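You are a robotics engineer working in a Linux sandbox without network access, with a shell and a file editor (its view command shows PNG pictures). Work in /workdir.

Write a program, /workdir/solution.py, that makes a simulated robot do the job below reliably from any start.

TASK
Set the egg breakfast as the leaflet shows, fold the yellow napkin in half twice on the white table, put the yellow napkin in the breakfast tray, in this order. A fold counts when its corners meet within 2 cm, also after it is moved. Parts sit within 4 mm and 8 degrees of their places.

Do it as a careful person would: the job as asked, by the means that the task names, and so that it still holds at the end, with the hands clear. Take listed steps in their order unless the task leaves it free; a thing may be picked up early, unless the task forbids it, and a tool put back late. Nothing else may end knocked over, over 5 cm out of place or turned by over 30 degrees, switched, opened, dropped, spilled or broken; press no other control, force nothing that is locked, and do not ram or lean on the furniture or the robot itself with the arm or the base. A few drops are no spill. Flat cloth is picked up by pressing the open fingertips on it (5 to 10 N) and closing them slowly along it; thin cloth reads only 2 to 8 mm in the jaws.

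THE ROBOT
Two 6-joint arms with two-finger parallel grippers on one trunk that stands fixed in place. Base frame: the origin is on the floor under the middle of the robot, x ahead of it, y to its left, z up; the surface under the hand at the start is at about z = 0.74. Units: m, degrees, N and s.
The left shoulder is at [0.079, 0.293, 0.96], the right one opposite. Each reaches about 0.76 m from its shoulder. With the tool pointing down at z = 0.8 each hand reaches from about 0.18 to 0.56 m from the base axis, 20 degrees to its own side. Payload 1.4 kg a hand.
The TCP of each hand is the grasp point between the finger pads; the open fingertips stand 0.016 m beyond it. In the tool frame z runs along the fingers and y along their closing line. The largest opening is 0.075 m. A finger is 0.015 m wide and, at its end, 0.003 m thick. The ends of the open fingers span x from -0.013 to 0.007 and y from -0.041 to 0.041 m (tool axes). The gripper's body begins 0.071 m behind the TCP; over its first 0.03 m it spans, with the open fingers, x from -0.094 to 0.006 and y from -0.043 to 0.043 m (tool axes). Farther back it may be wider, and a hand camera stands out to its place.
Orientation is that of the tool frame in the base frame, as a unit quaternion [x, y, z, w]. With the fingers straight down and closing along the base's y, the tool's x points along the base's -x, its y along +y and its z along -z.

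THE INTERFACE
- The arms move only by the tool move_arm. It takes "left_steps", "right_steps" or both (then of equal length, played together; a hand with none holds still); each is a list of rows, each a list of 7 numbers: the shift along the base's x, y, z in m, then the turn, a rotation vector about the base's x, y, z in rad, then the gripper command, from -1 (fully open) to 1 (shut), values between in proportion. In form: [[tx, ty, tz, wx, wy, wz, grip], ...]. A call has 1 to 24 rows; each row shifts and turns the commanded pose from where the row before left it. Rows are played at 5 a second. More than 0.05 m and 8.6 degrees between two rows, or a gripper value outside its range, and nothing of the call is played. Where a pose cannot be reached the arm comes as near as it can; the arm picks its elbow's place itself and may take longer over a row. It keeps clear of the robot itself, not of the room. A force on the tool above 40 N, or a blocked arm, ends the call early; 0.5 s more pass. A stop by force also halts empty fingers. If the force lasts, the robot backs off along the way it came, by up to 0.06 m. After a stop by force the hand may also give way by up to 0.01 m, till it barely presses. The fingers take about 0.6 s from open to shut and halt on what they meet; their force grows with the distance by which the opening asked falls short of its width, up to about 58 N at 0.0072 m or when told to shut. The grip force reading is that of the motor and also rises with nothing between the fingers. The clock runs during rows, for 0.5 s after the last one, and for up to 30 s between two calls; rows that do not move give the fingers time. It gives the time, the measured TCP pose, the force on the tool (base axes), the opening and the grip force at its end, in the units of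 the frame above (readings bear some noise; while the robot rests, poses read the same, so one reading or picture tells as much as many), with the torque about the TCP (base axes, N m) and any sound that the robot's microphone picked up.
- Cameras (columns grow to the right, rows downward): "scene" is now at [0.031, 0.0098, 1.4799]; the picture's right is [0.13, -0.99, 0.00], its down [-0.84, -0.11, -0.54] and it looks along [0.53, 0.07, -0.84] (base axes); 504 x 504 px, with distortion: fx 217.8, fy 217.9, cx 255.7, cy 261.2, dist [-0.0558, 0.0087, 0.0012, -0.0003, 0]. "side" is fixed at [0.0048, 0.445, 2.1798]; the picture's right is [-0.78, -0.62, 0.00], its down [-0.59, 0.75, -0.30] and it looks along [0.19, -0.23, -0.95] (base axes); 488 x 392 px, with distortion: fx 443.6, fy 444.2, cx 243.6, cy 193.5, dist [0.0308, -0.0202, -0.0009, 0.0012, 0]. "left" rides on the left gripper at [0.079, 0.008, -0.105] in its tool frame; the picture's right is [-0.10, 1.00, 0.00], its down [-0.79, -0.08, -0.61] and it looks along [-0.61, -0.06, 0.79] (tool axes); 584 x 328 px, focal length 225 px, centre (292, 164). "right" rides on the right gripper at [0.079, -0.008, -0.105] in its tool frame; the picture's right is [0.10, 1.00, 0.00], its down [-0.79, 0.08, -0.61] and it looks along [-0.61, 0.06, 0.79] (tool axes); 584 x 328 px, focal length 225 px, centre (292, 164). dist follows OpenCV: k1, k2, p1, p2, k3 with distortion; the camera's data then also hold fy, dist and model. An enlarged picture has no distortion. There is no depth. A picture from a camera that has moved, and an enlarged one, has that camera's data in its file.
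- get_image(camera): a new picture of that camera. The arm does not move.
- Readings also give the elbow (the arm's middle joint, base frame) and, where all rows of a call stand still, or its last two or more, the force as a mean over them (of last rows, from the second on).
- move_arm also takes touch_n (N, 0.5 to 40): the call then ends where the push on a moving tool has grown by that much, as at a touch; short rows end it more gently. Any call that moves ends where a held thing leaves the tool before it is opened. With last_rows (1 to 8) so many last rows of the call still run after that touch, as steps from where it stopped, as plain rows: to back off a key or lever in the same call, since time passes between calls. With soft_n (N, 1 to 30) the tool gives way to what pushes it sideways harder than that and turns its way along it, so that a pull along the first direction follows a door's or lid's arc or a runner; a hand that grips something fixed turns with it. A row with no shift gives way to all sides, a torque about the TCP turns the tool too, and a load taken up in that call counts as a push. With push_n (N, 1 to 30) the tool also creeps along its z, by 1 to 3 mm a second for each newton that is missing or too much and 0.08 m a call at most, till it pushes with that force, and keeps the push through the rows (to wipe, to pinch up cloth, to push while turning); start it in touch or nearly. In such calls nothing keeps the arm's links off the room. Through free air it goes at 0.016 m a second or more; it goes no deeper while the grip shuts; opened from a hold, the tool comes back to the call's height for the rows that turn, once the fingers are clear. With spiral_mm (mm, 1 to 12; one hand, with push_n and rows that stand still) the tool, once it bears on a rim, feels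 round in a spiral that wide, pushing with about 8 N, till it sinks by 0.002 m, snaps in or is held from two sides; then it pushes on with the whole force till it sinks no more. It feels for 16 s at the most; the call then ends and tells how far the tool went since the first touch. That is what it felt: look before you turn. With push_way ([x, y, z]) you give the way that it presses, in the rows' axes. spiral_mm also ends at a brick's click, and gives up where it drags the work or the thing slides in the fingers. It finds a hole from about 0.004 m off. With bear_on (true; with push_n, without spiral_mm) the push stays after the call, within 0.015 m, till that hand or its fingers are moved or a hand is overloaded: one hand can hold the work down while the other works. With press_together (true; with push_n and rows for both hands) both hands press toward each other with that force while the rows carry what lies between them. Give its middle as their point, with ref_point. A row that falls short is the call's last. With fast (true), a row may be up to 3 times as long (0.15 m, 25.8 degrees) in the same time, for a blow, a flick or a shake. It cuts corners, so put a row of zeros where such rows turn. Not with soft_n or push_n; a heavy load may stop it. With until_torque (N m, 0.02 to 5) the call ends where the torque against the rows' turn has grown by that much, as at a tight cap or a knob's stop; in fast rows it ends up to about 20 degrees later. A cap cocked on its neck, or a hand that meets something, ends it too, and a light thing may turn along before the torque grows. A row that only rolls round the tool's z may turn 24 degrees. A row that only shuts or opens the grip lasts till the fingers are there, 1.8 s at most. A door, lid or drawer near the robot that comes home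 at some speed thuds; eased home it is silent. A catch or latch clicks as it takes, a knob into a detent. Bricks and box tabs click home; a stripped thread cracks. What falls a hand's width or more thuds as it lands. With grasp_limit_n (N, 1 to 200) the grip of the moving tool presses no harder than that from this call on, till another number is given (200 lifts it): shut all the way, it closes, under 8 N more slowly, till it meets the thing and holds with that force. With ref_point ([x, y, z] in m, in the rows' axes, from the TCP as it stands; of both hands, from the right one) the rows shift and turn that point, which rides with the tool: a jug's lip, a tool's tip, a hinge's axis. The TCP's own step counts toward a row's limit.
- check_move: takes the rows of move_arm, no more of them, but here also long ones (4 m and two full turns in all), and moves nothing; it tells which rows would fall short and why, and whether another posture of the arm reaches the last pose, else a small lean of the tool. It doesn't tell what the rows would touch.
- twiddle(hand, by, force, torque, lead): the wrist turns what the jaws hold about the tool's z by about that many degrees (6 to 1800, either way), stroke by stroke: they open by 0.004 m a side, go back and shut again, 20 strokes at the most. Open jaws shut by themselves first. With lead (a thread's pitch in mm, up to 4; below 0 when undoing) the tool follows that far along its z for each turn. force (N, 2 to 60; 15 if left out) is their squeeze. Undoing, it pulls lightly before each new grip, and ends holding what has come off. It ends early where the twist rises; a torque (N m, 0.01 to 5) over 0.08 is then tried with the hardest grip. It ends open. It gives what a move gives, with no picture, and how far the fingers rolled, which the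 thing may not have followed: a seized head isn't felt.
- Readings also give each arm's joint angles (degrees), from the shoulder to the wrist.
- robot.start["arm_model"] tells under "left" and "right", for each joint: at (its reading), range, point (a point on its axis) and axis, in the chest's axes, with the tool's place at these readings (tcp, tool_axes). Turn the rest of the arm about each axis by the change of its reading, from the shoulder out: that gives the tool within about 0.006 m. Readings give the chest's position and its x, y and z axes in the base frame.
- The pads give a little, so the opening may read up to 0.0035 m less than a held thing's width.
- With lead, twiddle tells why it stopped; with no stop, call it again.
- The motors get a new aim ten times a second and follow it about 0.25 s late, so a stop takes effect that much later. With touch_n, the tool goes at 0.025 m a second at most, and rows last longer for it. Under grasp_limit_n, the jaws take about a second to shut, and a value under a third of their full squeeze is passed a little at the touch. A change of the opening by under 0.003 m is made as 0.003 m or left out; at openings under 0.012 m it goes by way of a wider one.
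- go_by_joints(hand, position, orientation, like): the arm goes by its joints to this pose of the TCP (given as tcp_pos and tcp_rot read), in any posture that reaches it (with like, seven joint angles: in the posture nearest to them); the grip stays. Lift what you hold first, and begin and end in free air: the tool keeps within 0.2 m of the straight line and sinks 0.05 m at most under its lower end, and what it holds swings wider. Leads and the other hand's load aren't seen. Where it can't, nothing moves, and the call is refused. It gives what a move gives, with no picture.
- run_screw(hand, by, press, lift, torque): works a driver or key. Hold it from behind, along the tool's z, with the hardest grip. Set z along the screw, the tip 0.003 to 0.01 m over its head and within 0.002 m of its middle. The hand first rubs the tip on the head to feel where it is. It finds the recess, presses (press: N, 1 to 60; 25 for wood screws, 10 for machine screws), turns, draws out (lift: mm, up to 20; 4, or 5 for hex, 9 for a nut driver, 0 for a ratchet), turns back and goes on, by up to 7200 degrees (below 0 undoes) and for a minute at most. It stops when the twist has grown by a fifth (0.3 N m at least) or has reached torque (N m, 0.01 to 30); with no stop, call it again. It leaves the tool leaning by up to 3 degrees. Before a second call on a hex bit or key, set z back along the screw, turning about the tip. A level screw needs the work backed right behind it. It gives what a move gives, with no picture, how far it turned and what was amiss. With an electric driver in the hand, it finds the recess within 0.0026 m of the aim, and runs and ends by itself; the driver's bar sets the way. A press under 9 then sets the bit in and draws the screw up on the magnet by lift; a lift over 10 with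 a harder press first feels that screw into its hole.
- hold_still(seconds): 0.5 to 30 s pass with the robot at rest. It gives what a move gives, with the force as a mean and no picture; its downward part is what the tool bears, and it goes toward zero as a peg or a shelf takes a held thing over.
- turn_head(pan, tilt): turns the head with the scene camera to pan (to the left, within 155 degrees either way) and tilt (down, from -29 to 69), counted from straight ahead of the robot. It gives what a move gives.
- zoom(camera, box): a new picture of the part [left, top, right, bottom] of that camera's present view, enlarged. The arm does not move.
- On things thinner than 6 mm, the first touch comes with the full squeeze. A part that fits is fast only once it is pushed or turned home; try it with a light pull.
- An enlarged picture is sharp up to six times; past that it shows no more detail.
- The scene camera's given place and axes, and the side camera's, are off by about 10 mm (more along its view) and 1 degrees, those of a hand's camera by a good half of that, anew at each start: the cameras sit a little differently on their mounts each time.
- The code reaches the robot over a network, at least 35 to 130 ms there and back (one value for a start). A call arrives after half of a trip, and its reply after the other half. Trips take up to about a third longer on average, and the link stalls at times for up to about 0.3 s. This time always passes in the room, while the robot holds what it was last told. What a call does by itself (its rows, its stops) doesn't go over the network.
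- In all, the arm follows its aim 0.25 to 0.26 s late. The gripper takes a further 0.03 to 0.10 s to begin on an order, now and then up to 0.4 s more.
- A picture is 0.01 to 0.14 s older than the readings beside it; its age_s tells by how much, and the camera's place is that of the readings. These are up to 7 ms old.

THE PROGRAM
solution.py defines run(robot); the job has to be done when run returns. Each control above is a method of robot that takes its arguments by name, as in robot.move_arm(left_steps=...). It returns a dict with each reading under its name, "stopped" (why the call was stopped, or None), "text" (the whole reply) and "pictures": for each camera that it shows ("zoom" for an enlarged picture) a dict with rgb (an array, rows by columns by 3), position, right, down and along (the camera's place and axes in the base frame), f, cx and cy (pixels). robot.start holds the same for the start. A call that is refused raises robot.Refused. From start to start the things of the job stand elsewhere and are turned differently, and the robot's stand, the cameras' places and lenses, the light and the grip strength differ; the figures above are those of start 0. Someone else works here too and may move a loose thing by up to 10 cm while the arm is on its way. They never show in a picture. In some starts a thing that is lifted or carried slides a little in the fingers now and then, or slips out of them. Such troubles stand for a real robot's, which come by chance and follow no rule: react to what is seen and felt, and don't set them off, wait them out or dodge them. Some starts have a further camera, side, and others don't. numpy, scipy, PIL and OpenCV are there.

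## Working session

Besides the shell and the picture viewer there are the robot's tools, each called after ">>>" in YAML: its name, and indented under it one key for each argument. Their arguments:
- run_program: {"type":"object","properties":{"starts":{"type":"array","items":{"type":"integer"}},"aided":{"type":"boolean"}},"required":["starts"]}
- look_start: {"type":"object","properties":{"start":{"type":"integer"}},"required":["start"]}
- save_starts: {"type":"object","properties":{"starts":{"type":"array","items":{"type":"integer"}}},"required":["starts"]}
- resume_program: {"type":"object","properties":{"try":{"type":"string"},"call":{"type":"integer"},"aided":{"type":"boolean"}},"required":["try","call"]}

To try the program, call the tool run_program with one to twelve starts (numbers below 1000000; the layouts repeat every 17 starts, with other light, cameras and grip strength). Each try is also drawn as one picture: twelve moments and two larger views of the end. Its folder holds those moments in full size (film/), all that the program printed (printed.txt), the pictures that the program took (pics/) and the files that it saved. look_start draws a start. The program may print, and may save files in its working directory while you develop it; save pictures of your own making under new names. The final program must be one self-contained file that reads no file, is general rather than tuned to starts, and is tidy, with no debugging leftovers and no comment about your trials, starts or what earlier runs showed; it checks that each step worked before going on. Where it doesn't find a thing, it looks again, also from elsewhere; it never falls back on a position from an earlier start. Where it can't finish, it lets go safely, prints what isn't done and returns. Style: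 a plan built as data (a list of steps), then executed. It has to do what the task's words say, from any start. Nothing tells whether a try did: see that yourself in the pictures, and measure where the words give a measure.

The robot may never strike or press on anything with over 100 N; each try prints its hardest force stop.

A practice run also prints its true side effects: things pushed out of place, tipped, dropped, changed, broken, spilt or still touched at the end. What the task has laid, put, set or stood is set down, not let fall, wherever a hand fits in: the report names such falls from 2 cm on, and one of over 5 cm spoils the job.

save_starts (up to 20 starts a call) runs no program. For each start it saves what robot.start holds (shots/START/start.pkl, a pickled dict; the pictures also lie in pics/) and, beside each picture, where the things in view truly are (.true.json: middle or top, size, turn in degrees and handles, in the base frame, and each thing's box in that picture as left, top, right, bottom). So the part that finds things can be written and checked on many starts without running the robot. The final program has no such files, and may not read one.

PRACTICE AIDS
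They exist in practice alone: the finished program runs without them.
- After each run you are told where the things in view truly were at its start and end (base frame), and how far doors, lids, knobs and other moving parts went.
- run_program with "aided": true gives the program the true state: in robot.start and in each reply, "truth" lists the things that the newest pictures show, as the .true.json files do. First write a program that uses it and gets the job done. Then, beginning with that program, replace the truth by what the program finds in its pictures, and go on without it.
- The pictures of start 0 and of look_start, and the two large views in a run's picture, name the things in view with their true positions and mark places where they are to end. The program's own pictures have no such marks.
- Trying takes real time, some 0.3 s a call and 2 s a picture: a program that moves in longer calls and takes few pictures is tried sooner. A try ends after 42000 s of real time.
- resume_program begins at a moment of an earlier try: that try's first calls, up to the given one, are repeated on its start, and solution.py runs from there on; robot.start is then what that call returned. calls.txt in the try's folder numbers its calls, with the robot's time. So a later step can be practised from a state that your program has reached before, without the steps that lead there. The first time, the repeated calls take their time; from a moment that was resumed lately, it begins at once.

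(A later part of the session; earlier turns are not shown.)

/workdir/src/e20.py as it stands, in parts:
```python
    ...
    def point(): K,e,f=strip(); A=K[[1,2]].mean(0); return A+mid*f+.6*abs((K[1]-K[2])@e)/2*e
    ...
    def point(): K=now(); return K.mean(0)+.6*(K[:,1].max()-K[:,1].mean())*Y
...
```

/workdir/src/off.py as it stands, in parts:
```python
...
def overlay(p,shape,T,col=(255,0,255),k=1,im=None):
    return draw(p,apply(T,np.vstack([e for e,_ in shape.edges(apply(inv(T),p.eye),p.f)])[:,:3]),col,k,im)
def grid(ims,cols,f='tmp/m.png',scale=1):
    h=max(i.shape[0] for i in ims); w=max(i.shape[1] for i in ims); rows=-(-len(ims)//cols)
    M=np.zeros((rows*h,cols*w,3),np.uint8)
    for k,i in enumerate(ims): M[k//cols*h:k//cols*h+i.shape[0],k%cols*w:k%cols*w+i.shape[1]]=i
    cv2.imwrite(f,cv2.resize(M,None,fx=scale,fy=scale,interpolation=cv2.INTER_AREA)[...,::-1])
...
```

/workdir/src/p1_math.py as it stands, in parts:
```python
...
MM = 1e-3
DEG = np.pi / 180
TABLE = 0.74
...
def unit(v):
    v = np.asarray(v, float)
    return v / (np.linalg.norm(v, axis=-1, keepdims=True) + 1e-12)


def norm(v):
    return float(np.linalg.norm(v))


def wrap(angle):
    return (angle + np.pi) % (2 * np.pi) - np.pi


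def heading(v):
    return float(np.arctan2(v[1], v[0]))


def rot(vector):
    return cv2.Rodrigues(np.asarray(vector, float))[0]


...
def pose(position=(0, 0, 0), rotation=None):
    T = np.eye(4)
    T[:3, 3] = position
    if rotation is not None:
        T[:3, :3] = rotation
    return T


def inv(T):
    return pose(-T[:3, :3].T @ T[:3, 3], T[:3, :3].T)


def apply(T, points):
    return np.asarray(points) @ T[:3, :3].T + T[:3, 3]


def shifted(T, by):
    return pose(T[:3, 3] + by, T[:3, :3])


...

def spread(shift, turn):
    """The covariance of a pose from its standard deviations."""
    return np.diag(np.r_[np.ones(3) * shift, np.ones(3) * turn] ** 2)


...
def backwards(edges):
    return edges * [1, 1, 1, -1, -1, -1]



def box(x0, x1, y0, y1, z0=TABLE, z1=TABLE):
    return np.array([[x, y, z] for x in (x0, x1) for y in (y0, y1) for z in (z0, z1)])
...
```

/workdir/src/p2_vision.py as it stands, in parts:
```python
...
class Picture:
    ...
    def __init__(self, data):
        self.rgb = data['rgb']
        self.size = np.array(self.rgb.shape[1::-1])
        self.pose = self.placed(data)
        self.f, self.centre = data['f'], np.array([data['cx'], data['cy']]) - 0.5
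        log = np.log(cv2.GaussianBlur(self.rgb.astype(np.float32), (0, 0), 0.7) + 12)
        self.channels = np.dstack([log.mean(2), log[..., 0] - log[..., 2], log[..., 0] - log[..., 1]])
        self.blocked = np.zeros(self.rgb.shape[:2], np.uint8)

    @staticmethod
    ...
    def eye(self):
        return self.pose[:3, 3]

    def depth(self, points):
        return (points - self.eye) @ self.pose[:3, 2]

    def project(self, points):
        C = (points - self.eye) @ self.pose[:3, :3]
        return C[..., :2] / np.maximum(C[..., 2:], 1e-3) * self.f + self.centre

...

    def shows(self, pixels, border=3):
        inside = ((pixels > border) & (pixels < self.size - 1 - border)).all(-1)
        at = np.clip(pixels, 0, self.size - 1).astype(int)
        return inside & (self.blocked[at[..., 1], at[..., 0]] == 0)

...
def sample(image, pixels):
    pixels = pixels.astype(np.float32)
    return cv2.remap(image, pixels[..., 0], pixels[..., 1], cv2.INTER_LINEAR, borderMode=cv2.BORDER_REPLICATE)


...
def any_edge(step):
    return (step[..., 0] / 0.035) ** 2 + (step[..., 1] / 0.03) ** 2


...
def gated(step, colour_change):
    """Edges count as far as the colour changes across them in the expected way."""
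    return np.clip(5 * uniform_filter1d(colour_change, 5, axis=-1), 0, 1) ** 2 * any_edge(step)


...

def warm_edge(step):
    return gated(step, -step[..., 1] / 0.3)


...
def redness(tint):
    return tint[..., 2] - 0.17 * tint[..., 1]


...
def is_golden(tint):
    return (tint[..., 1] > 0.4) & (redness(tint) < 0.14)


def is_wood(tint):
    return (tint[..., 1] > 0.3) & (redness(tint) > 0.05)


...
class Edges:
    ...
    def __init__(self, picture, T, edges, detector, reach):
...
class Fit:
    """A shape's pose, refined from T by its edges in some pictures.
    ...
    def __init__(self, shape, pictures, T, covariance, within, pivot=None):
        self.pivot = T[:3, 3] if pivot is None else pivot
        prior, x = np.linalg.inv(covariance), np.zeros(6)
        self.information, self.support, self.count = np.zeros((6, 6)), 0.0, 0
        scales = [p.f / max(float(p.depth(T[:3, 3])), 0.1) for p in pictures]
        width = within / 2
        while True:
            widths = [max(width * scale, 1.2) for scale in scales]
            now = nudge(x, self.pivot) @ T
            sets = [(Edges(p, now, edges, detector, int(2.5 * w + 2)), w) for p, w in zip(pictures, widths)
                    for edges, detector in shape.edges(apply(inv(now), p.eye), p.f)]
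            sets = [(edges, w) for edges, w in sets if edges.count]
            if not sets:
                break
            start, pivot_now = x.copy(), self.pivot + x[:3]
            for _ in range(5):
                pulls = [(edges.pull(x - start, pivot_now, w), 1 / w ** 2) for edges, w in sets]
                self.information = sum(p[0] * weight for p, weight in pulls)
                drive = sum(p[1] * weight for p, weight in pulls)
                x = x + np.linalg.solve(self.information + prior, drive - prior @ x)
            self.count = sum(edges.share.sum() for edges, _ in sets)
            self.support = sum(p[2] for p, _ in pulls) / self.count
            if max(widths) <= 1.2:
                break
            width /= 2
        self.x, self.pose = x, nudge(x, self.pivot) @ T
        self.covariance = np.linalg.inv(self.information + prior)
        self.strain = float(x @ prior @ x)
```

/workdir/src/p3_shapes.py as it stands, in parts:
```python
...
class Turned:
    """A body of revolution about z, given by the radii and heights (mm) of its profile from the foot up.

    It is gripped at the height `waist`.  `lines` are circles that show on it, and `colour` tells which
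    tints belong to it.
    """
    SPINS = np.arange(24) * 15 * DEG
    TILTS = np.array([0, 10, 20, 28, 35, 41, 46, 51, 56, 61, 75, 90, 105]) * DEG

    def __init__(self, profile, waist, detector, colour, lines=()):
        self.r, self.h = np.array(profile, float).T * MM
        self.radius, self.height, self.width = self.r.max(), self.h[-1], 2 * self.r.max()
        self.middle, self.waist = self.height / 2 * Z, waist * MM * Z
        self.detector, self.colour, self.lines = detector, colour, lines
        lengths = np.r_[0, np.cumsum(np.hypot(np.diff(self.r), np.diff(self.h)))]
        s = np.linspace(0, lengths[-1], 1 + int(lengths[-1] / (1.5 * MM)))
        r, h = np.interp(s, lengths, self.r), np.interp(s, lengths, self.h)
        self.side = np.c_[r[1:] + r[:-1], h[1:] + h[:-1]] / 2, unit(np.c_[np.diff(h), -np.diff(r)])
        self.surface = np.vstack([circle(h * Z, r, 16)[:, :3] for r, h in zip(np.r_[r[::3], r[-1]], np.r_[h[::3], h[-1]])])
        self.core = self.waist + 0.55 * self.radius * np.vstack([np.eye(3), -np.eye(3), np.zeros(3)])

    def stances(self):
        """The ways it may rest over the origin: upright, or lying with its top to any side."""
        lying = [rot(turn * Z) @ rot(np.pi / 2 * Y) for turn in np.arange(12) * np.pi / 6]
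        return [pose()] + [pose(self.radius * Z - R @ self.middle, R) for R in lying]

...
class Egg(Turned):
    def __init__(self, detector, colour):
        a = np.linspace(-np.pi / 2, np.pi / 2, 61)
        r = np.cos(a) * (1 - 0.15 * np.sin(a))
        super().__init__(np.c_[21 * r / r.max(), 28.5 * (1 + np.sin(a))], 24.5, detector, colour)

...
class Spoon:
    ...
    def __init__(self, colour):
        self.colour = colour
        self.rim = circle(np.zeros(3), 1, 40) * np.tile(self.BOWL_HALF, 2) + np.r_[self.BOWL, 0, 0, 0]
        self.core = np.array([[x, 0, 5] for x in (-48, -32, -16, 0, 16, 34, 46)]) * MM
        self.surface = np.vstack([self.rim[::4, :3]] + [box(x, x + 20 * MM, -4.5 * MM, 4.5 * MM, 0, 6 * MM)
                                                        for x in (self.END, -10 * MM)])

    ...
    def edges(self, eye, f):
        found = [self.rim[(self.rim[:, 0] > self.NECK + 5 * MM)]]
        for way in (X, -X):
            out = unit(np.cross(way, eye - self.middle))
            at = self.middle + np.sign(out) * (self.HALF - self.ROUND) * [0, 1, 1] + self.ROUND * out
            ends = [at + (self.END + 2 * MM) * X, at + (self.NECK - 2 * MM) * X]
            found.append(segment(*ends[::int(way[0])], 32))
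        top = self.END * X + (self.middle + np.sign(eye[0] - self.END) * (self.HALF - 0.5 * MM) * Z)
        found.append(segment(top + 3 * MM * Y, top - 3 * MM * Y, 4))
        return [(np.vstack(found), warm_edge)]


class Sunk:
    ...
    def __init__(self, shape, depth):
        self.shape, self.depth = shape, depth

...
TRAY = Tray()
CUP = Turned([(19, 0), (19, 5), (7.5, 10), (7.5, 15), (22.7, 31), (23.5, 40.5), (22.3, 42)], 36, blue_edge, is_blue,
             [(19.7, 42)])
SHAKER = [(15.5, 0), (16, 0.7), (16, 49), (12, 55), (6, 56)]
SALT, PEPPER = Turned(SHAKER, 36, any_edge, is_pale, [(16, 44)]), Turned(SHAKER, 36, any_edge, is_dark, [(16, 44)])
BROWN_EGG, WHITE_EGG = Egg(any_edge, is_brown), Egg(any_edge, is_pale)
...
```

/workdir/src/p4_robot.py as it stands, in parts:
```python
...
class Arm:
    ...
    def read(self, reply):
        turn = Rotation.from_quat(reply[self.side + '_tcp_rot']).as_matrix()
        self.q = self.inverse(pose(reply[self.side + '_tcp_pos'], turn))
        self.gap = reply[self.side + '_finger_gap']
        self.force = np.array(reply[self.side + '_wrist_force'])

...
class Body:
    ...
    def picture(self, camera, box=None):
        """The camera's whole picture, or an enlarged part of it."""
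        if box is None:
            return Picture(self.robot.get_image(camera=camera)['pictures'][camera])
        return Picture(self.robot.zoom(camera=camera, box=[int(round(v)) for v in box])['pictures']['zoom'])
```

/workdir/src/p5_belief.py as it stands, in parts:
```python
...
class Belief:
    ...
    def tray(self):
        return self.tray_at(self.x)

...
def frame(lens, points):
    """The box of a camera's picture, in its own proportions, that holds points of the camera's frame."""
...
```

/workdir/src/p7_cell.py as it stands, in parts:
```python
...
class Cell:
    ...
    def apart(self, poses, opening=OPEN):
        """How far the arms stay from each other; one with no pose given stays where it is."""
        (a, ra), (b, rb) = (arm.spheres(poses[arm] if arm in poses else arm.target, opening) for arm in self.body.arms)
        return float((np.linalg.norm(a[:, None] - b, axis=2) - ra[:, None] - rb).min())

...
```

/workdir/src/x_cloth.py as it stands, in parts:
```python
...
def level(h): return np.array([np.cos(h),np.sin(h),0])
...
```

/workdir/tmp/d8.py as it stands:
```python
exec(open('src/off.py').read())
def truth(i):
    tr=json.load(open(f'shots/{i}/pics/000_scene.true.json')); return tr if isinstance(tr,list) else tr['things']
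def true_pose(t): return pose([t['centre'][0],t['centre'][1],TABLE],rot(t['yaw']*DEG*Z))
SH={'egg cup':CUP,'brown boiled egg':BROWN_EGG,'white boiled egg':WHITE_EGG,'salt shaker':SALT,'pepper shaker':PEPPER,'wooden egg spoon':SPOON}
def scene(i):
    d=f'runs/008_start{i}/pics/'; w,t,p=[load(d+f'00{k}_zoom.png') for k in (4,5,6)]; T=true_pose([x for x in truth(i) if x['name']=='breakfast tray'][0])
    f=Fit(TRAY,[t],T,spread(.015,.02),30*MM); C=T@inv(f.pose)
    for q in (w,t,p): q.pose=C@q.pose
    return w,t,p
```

```bash
cd /workdir && python3 - <<'E'
s=open('src/p3_shapes.py').read()
s=s.replace('''    It is gripped at the height `waist`.  `lines` are circles that show on it, and `colour` tells which
    tints belong to it.
''','''    It is gripped at the height `waist`.  `colour` tells which tints belong to its side between the
    heights `skin`, and `lines` are circles that show on it.
''')
s=s.replace("def __init__(self, profile, waist, detector, colour, lines=()):","def __init__(self, profile, waist, detector, colour, skin, lines=()):")
s=s.replace("self.detector, self.colour, self.lines = detector, colour, lines","self.detector, self.colour, self.skin, self.lines = detector, colour, np.linspace(*skin, 4) * MM, lines")
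s=s.replace('''        self.core = self.waist + 0.55 * self.radius * np.vstack([np.eye(3), -np.eye(3), np.zeros(3)])
''','''
    def core(self, eye):
        """Some points of the side that faces the eye."""
        return np.array([np.interp(h, self.h, self.r) * level(heading(eye) + a) + h * Z
                         for h in self.skin for a in (-0.6, 0, 0.6)])
''')
s=s.replace("24.5, detector, colour)","24.5, detector, colour, (26, 52))")
s=s.replace("        self.core = np.array([[x, 0, 5] for x in (-48, -32, -16, 0, 16, 34, 46)]) * MM\n","")
s=s.replace('''    def stances(self):
        return [pose(rotation''','''    def core(self, eye):
        return np.array([[x, 0, 5] for x in (-48, -32, -16, 0, 16, 34, 46)]) * MM

    def stances(self):
        return [pose(rotation''')
s=s.replace("return [(np.vstack(found), warm_edge)]","return [(np.vstack(found), golden_edge)]")
s=s.replace("is_blue,\n             [(19.7, 42)])","is_blue,\n             (14, 38), [(19.7, 42)])")
s=s.replace("SALT, PEPPER = Turned(SHAKER, 36, any_edge, is_pale, [(16, 44)]), Turned(SHAKER, 36, any_edge, is_dark, [(16, 44)])","SALT, PEPPER = (Turned(SHAKER, 36, any_edge, colour, (10, 36), [(16, 44)]) for colour in (is_pale, is_dark))")
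open('src/p3_shapes.py','w').write(s)
s=open('src/p1_math.py').read()
s=s.replace('''def rot(vector):''','''def level(angle):
    """The level direction with that heading."""
    return np.array([np.cos(angle), np.sin(angle), 0])


def between(a, b):
    """The rotation vector that turns one direction into another."""
    axis = np.cross(a, b)
    return unit(axis) * np.arctan2(norm(axis), a @ b)


def rot(vector):''')
s=s.replace('''def spread(shift, turn):
    """The covariance of a pose from its standard deviations."""
    return np.diag(np.r_[np.ones(3) * shift, np.ones(3) * turn] ** 2)
''','''def spread(shift, turn, frame=np.eye(3)):
    """The covariance of a pose from its standard deviations along and about the axes of a frame."""
    axes = np.kron(np.eye(2), frame[:3, :3]) * np.r_[np.ones(3) * shift, np.ones(3) * turn]
    return axes @ axes.T
''')
s=s.replace("1, -1, -1, -1]\n\n\n\n","1, -1, -1, -1]\n\n\n")
s=s.rstrip('\n')+'''


def lattice(first, second):
    """All sums of a row of one array and a row of another."""
    return (np.asarray(first)[:, None] + second).reshape(-1, 3)

'''
open('src/p1_math.py','w').write(s)
s=open('src/p2_vision.py').read()
s=s.replace('''def warm_edge(step):
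    return gated(step, -step[..., 1] / 0.3)
''','''def golden_edge(step):
    return gated(step, -np.minimum(step[..., 0], step[..., 1]) / 0.3)
''')
s=s.replace("(tint[..., 1] > 0.4) & (redness(tint) < 0.14)","(tint[..., 1] > 0.25) & (np.abs(redness(tint) - 0.07) < 0.06)")
s=s.replace('''        self.blocked = np.zeros(self.rgb.shape[:2], np.uint8)
''','''        self.blocked, self.blurred = np.zeros(self.rgb.shape[:2], np.uint8), {}
''')
s=s.replace('''    def shows(self, pixels, border=3):''','''    def scale(self, point):
        """Pixels to the metre at a point."""
        return self.f / max(float(self.depth(point)), 0.08)

    def slopes(self, blur):
        """The steps of the channels to the right and downwards, at a scale of so many pixels."""
        blur = 0.8 * 1.4 ** round(np.log(max(blur / 0.8, 1)) / np.log(1.4))
        if blur not in self.blurred:
            smooth = cv2.GaussianBlur(self.channels, (0, 0), np.sqrt(blur ** 2 - 0.49))
            self.blurred[blur] = [np.gradient(smooth, axis=axis) * np.float32(blur / 0.8) for axis in (1, 0)]
        return self.blurred[blur]

    def white(self):
        """The channels of the white table, which is most of what is bright at its height."""
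        pixels = self.project(lattice(np.arange(0.3, 0.66, 0.01)[:, None] * X + TABLE * Z,
                                      np.arange(-0.7, 0.3, 0.01)[:, None] * Y))
        values = sample(self.channels, pixels[None, self.shows(pixels)])[0]
        values = values[values[:, 1] <= np.percentile(values[:, 1], 20) + 0.3]
        return np.median(values[values[:, 0] >= np.median(values[:, 0])], axis=0)

    def shows(self, pixels, border=3):''')
s=s.replace("scales = [p.f / max(float(p.depth(T[:3, 3])), 0.1) for p in pictures]","scales = [p.scale(T[:3, 3]) for p in pictures]")
s=s.rstrip('\n')+'''


def match(picture, shape, T, shifts, grain):
    """How far a picture bears out a shape's outline at T, for each of some shifts that lie a grain apart."""
    right, down = picture.slopes(0.55 * grain * picture.scale(T[:3, 3]))
    score, seen, whole = np.zeros(len(shifts)), np.zeros(len(shifts)), 1e-9
    for edges, detector in shape.edges(apply(inv(T), picture.eye), picture.f):
        edges = edges[::1 + len(edges) // 48]
        if len(edges):
            points = apply(T, edges[:, :3])
            step = picture.project(points + edges[:, 3:] @ T[:3, :3].T) - picture.project(points)
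            weight, (cos, sin) = np.linalg.norm(step, axis=1), unit(step).T[..., None].astype(np.float32)
            pixels = picture.project(points + shifts[:, None])
            dx, dy, shown = sample(right, pixels), sample(down, pixels), picture.shows(pixels)
            across, along = detector(cos * dy - sin * dx), any_edge(cos * dx + sin * dy)
            score += (shown * across / (across + 6 * along + 0.5)) @ weight
            seen, whole = seen + shown @ weight, whole + weight.sum()
    return score / np.maximum(seen, 0.6 * whole)


def seek(picture, shape, guesses, doubt, reach, ways=(X, Y)):
    """Fits a shape near the best of some guesses, each shifted along two ways by up to the reach."""
    grain = max(reach / 8, 1.5 / picture.scale(guesses[0][:3, 3]))
    steps = np.arange(-int(reach / grain), int(reach / grain) + 1)[:, None] * grain
    shifts = lattice(steps * ways[0], steps * ways[1])
    scores = np.array([match(picture, shape, T, shifts, grain) for T in guesses])
    k, j = np.unravel_index(scores.argmax(), scores.shape)
    T = shifted(guesses[k], shifts[j])
    return Fit(shape, [picture], T, doubt, 2 * grain, apply(T, shape.middle))
'''
open('src/p2_vision.py','w').write(s)
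s=open('src/p3_shapes.py').read()
s=s.replace("self.shape, self.depth = shape, depth","self.shape, self.middle, self.depth = shape, shape.middle, depth")
open('src/p3_shapes.py','w').write(s)
E
sed -i '/^def level(h)/d' src/x_cloth.py
cat > src/p6_find.py <<'E'

# ---------------------------------------------------------------- finding things anywhere in a picture

def tray_guess(picture):
    """The pose, but for a half turn, of the patch of wood that is most like the tray."""
    cell = 4 * MM
    xs, ys = np.arange(0.1, 0.9, cell), np.arange(-0.7, 0.7, cell)
    pixels = picture.project(lattice(xs[:, None] * X + (TABLE + 0.01) * Z, ys[:, None] * Y)).reshape(len(xs), -1, 2)
    wood = (is_wood(sample(picture.channels, pixels) - picture.white()) & picture.shows(pixels)).astype(np.float32)
    steps = np.arange(-60, 61)[:, None] * cell
    offsets, found = lattice(steps * X, steps * Y), []
    for turn in np.arange(0, np.pi, 4 * DEG):
        out = (np.abs(offsets @ rot(turn * Z))[:, :2] - TRAY.HALF).max(1).reshape(len(steps), -1)
        stencil = (out < 0) / (out < 0).sum() - (np.abs(out - 0.012) < 0.012) / (np.abs(out - 0.012) < 0.012).sum()
        _, score, _, (j, i) = cv2.minMaxLoc(cv2.filter2D(wood, -1, stencil, borderType=cv2.BORDER_CONSTANT))
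        found.append((score, xs[i], ys[j], turn))
    score, x, y, turn = max(found)
    return pose([x, y, TABLE], rot(turn * Z)) if score > 0.4 else None


def colour_share(picture, white, shape, T, shifts=np.zeros((1, 3))):
    """How much of a shape's side has its colour, for each of some shifts."""
    pixels = picture.project(apply(T, shape.core(apply(inv(T), picture.eye))) + shifts[:, None])
    shown = picture.shows(pixels)
    return (shape.colour(sample(picture.channels, pixels) - white) & shown).sum(1) / np.maximum(shown.sum(1), 5)


def resting_doubt(shape, T, shift=3 * MM):
    """How far from a stance a thing may rest."""
    return spread(shift, (np.array([1.5, 1.5, 4]) if T[2, 2] > 0.7 else 10) * DEG)


def scan(picture, white, shape, count):
    """The likeliest poses of a shape anywhere on the table in a picture, each with its score."""
    grain, tile = 3 * MM, 0.12
    steps = np.arange(-tile / 2, tile / 2, grain)[:, None]
    shifts = lattice(steps * X, steps * Y)
    busy = cv2.blur(np.minimum(any_edge(np.hypot(*picture.slopes(1))), 4), (21, 21))
    peaks = []
    for centre in lattice(np.arange(0.24, 0.8, tile)[:, None] * X, np.arange(-0.84, 0.5, tile)[:, None] * Y):
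        centre = centre + (TABLE + 3 * MM) * Z
        pixels = picture.project(centre + shape.middle + shifts)[None]
        likely = picture.shows(pixels) & shape.colour(sample(picture.channels, pixels) - white)
        near = shifts[(likely & (sample(busy, pixels) > 0.08))[0]]
        for stance in shape.stances() if len(near) else ():
            T = shifted(stance, centre)
            share = colour_share(picture, white, shape, T, near)
            left = near[share > 0.6]
            if len(left):
                score = match(picture, shape, T, left, grain) * share[share > 0.6]
                for _ in range(count):
                    best = left[score.argmax()]
                    peaks.append((score.max() * (1 if T[2, 2] > 0.7 else 0.9), shifted(T, best)))
                    score[np.linalg.norm(left - best, axis=1) < 0.025] = 0
    found = []
    for score, T in sorted(peaks, key=lambda peak: -peak[0]):
        if len(found) < count + 2 and all(norm(apply(T, shape.middle) - apply(U, shape.middle)) > 0.025 for _, U in found):
            found.append((score, T))
    return [appraise(picture, white, shape, T, resting_doubt(shape, T)) for _, T in found]


def appraise(picture, white, shape, T, doubt):
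    """Fits a shape near T, and scores the result by its outline and its colour."""
    fit = Fit(shape, [picture], T, doubt, 4 * MM, apply(T, shape.middle))
    outline = match(picture, shape, fit.pose, np.zeros((1, 3)), 1.5 * MM)[0]
    fit.score = float(outline * colour_share(picture, white, shape, fit.pose)[0])
    return fit
E
cat > tmp/s4.py <<'E'
exec(open('tmp/d8.py').read())
ims=[]
for i in range(6):
    w,t,p=scene(i); t0=time.time(); G=tray_guess(w); T=true_pose([x for x in truth(i) if x['name']=='breakfast tray'][0]); print(i,'tray',np.round((G[:2,3]-T[:2,3])*1e3),round(wrap(2*(heading(G[:,0])-heading(T[:,0])))/2/DEG,1),round(time.time()-t0,1),w.white(),t.white(),p.white())
    white=p.white(); im=None
    for n,s in SH.items():
        t0=time.time(); F=sorted(scan(p,white,s,2 if s is CUP else 1),key=lambda f:-f.score); tr=[np.array(x['centre']) for x in truth(i) if x['name']==n]
        print('  ',n[:6],round(time.time()-t0,1),[(round(f.score,2),round(min(norm(apply(f.pose,s.middle)-c) for c in tr)*1e3),'U' if f.pose[2,2]>.7 else 'L') for f in F])
        for f in F[:len(tr)]: im=overlay(p,s,f.pose,(255,0,255),2,im)
    ims.append(im[150:900,:520])
grid(ims,6,scale=.5)
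E
python3 tmp/s4.py
```

```text
0 tray [0. 0.] 0.0 0.3 [5.38 0.22 0.09] [5.05 0.41 0.13] [5.37 0.23 0.09]
   egg cu 0.2 [(0.91, 3, 'U'), (0.9, 3, 'U'), (0.2, 28, 'L'), (0.12, 35, 'U')]
   brown  0.1 [(0.96, 4, 'U'), (0.33, 545, 'L'), (0.16, 556, 'L')]
   white  2.1 [(0.94, 6, 'U'), (0.56, 74, 'L'), (0.46, 192, 'L')]
   salt s 3.3 [(0.71, 2, 'U'), (0.53, 67, 'L'), (0.5, 32, 'U')]
   pepper 0.4 [(0.67, 1, 'U'), (0.63, 369, 'L'), (0.54, 537, 'L')]
   wooden 0.2 [(0.95, 12, 'U'), (0.63, 263, 'U'), (0.39, 234, 'U')]
1 tray [0. 0.] -1.0 0.3 [5.13 0.18 0.06] [5.12 0.18 0.06] [5.02 0.18 0.06]
   egg cu 0.3 [(0.91, 2, 'U'), (0.86, 2, 'U'), (0.17, 26, 'U'), (0.13, 24, 'L')]
   brown  0.1 [(0.9, 4, 'U')]
   white  1.0 [(0.57, 246, 'L'), (0.55, 4, 'U'), (0.49, 208, 'U')]
   salt s 3.1 [(0.72, 1, 'U'), (0.61, 65, 'L'), (0.52, 101, 'U')]
   pepper 0.4 [(0.68, 3, 'U'), (0.56, 394, 'L'), (0.44, 547, 'L')]
   wooden 0.3 [(0.95, 12, 'U'), (0.48, 672, 'U'), (0.45, 697, 'U')]
2 tray [ 2. -1.] 0.0 0.3 [5.31 0.22 0.08] [5.3  0.23 0.09] [5.24 0.22 0.09]
   egg cu 0.4 [(0.9, 6, 'U'), (0.9, 3, 'U'), (0.3, 31, 'U'), (0.29, 21, 'L')]
   brown  0.2 [(0.89, 4, 'U')]
   white  2.5 [(0.94, 7, 'U'), (0.54, 71, 'L'), (0.48, 104, 'L')]
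   salt s 2.5 [(0.73, 2, 'U'), (0.68, 63, 'L'), (0.51, 82, 'L')]
   pepper 0.2 [(0.67, 3, 'U'), (0.48, 383, 'L'), (0.47, 503, 'L')]
   wooden 0.4 [(0.94, 11, 'U'), (0.68, 195, 'U'), (0.61, 218, 'U')]
3 tray [ 2. -1.] 2.0 0.5 [5.26 0.16 0.05] [5.21 0.17 0.06] [5.14 0.16 0.05]
   egg cu 0.2 [(0.93, 1, 'U'), (0.9, 2, 'U'), (0.38, 26, 'L'), (0.23, 35, 'U')]
   brown  0.0 [(0.94, 1, 'U')]
   white  1.2 [(0.9, 7, 'U'), (0.58, 68, 'L'), (0.51, 74, 'L')]
   salt s 3.2 [(0.75, 1, 'U'), (0.53, 61, 'U'), (0.51, 79, 'L')]
   pepper 0.4 [(0.71, 1, 'U'), (0.43, 419, 'L'), (0.4, 469, 'L')]
   wooden 0.4 [(0.95, 12, 'U'), (0.66, 154, 'U'), (0.36, 94, 'U')]
4 tray [ 3. -1.] 0.0 0.3 [5.18 0.13 0.02] [5.14 0.14 0.03] [5.11 0.13 0.02]
   egg cu 0.2 [(0.92, 5, 'U'), (0.9, 3, 'U'), (0.21, 27, 'U'), (0.15, 32, 'L')]
   brown  0.1 [(0.96, 7, 'U'), (0.25, 393, 'L')]
   white  1.3 [(0.92, 6, 'U'), (0.58, 70, 'L'), (0.57, 73, 'L')]
   salt s 3.9 [(0.7, 2, 'U'), (0.58, 99, 'L'), (0.51, 71, 'L')]
   pepper 0.5 [(0.7, 3, 'U'), (0.19, 362, 'L'), (0.17, 374, 'L')]
   wooden 0.4 [(0.95, 11, 'U'), (0.71, 157, 'U'), (0.48, 130, 'U')]
5 tray [ 1. -1.] 2.0 0.4 [5.34 0.08 0.01] [5.26 0.08 0.01] [5.23 0.08 0.01]
   egg cu 0.3 [(0.88, 2, 'U'), (0.87, 3, 'U'), (0.34, 26, 'L'), (0.14, 28, 'L')]
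   brown  0.1 [(0.94, 4, 'U')]
   white  1.8 [(0.88, 7, 'U'), (0.49, 102, 'L'), (0.47, 77, 'U')]
   salt s 4.0 [(0.71, 2, 'U'), (0.57, 97, 'L'), (0.47, 70, 'L')]
   pepper 0.5 [(0.64, 2, 'U'), (0.48, 419, 'L'), (0.41, 394, 'L')]
   wooden 1.1 [(0.94, 12, 'U'), (0.56, 292, 'U'), (0.35, 121, 'U')]
```

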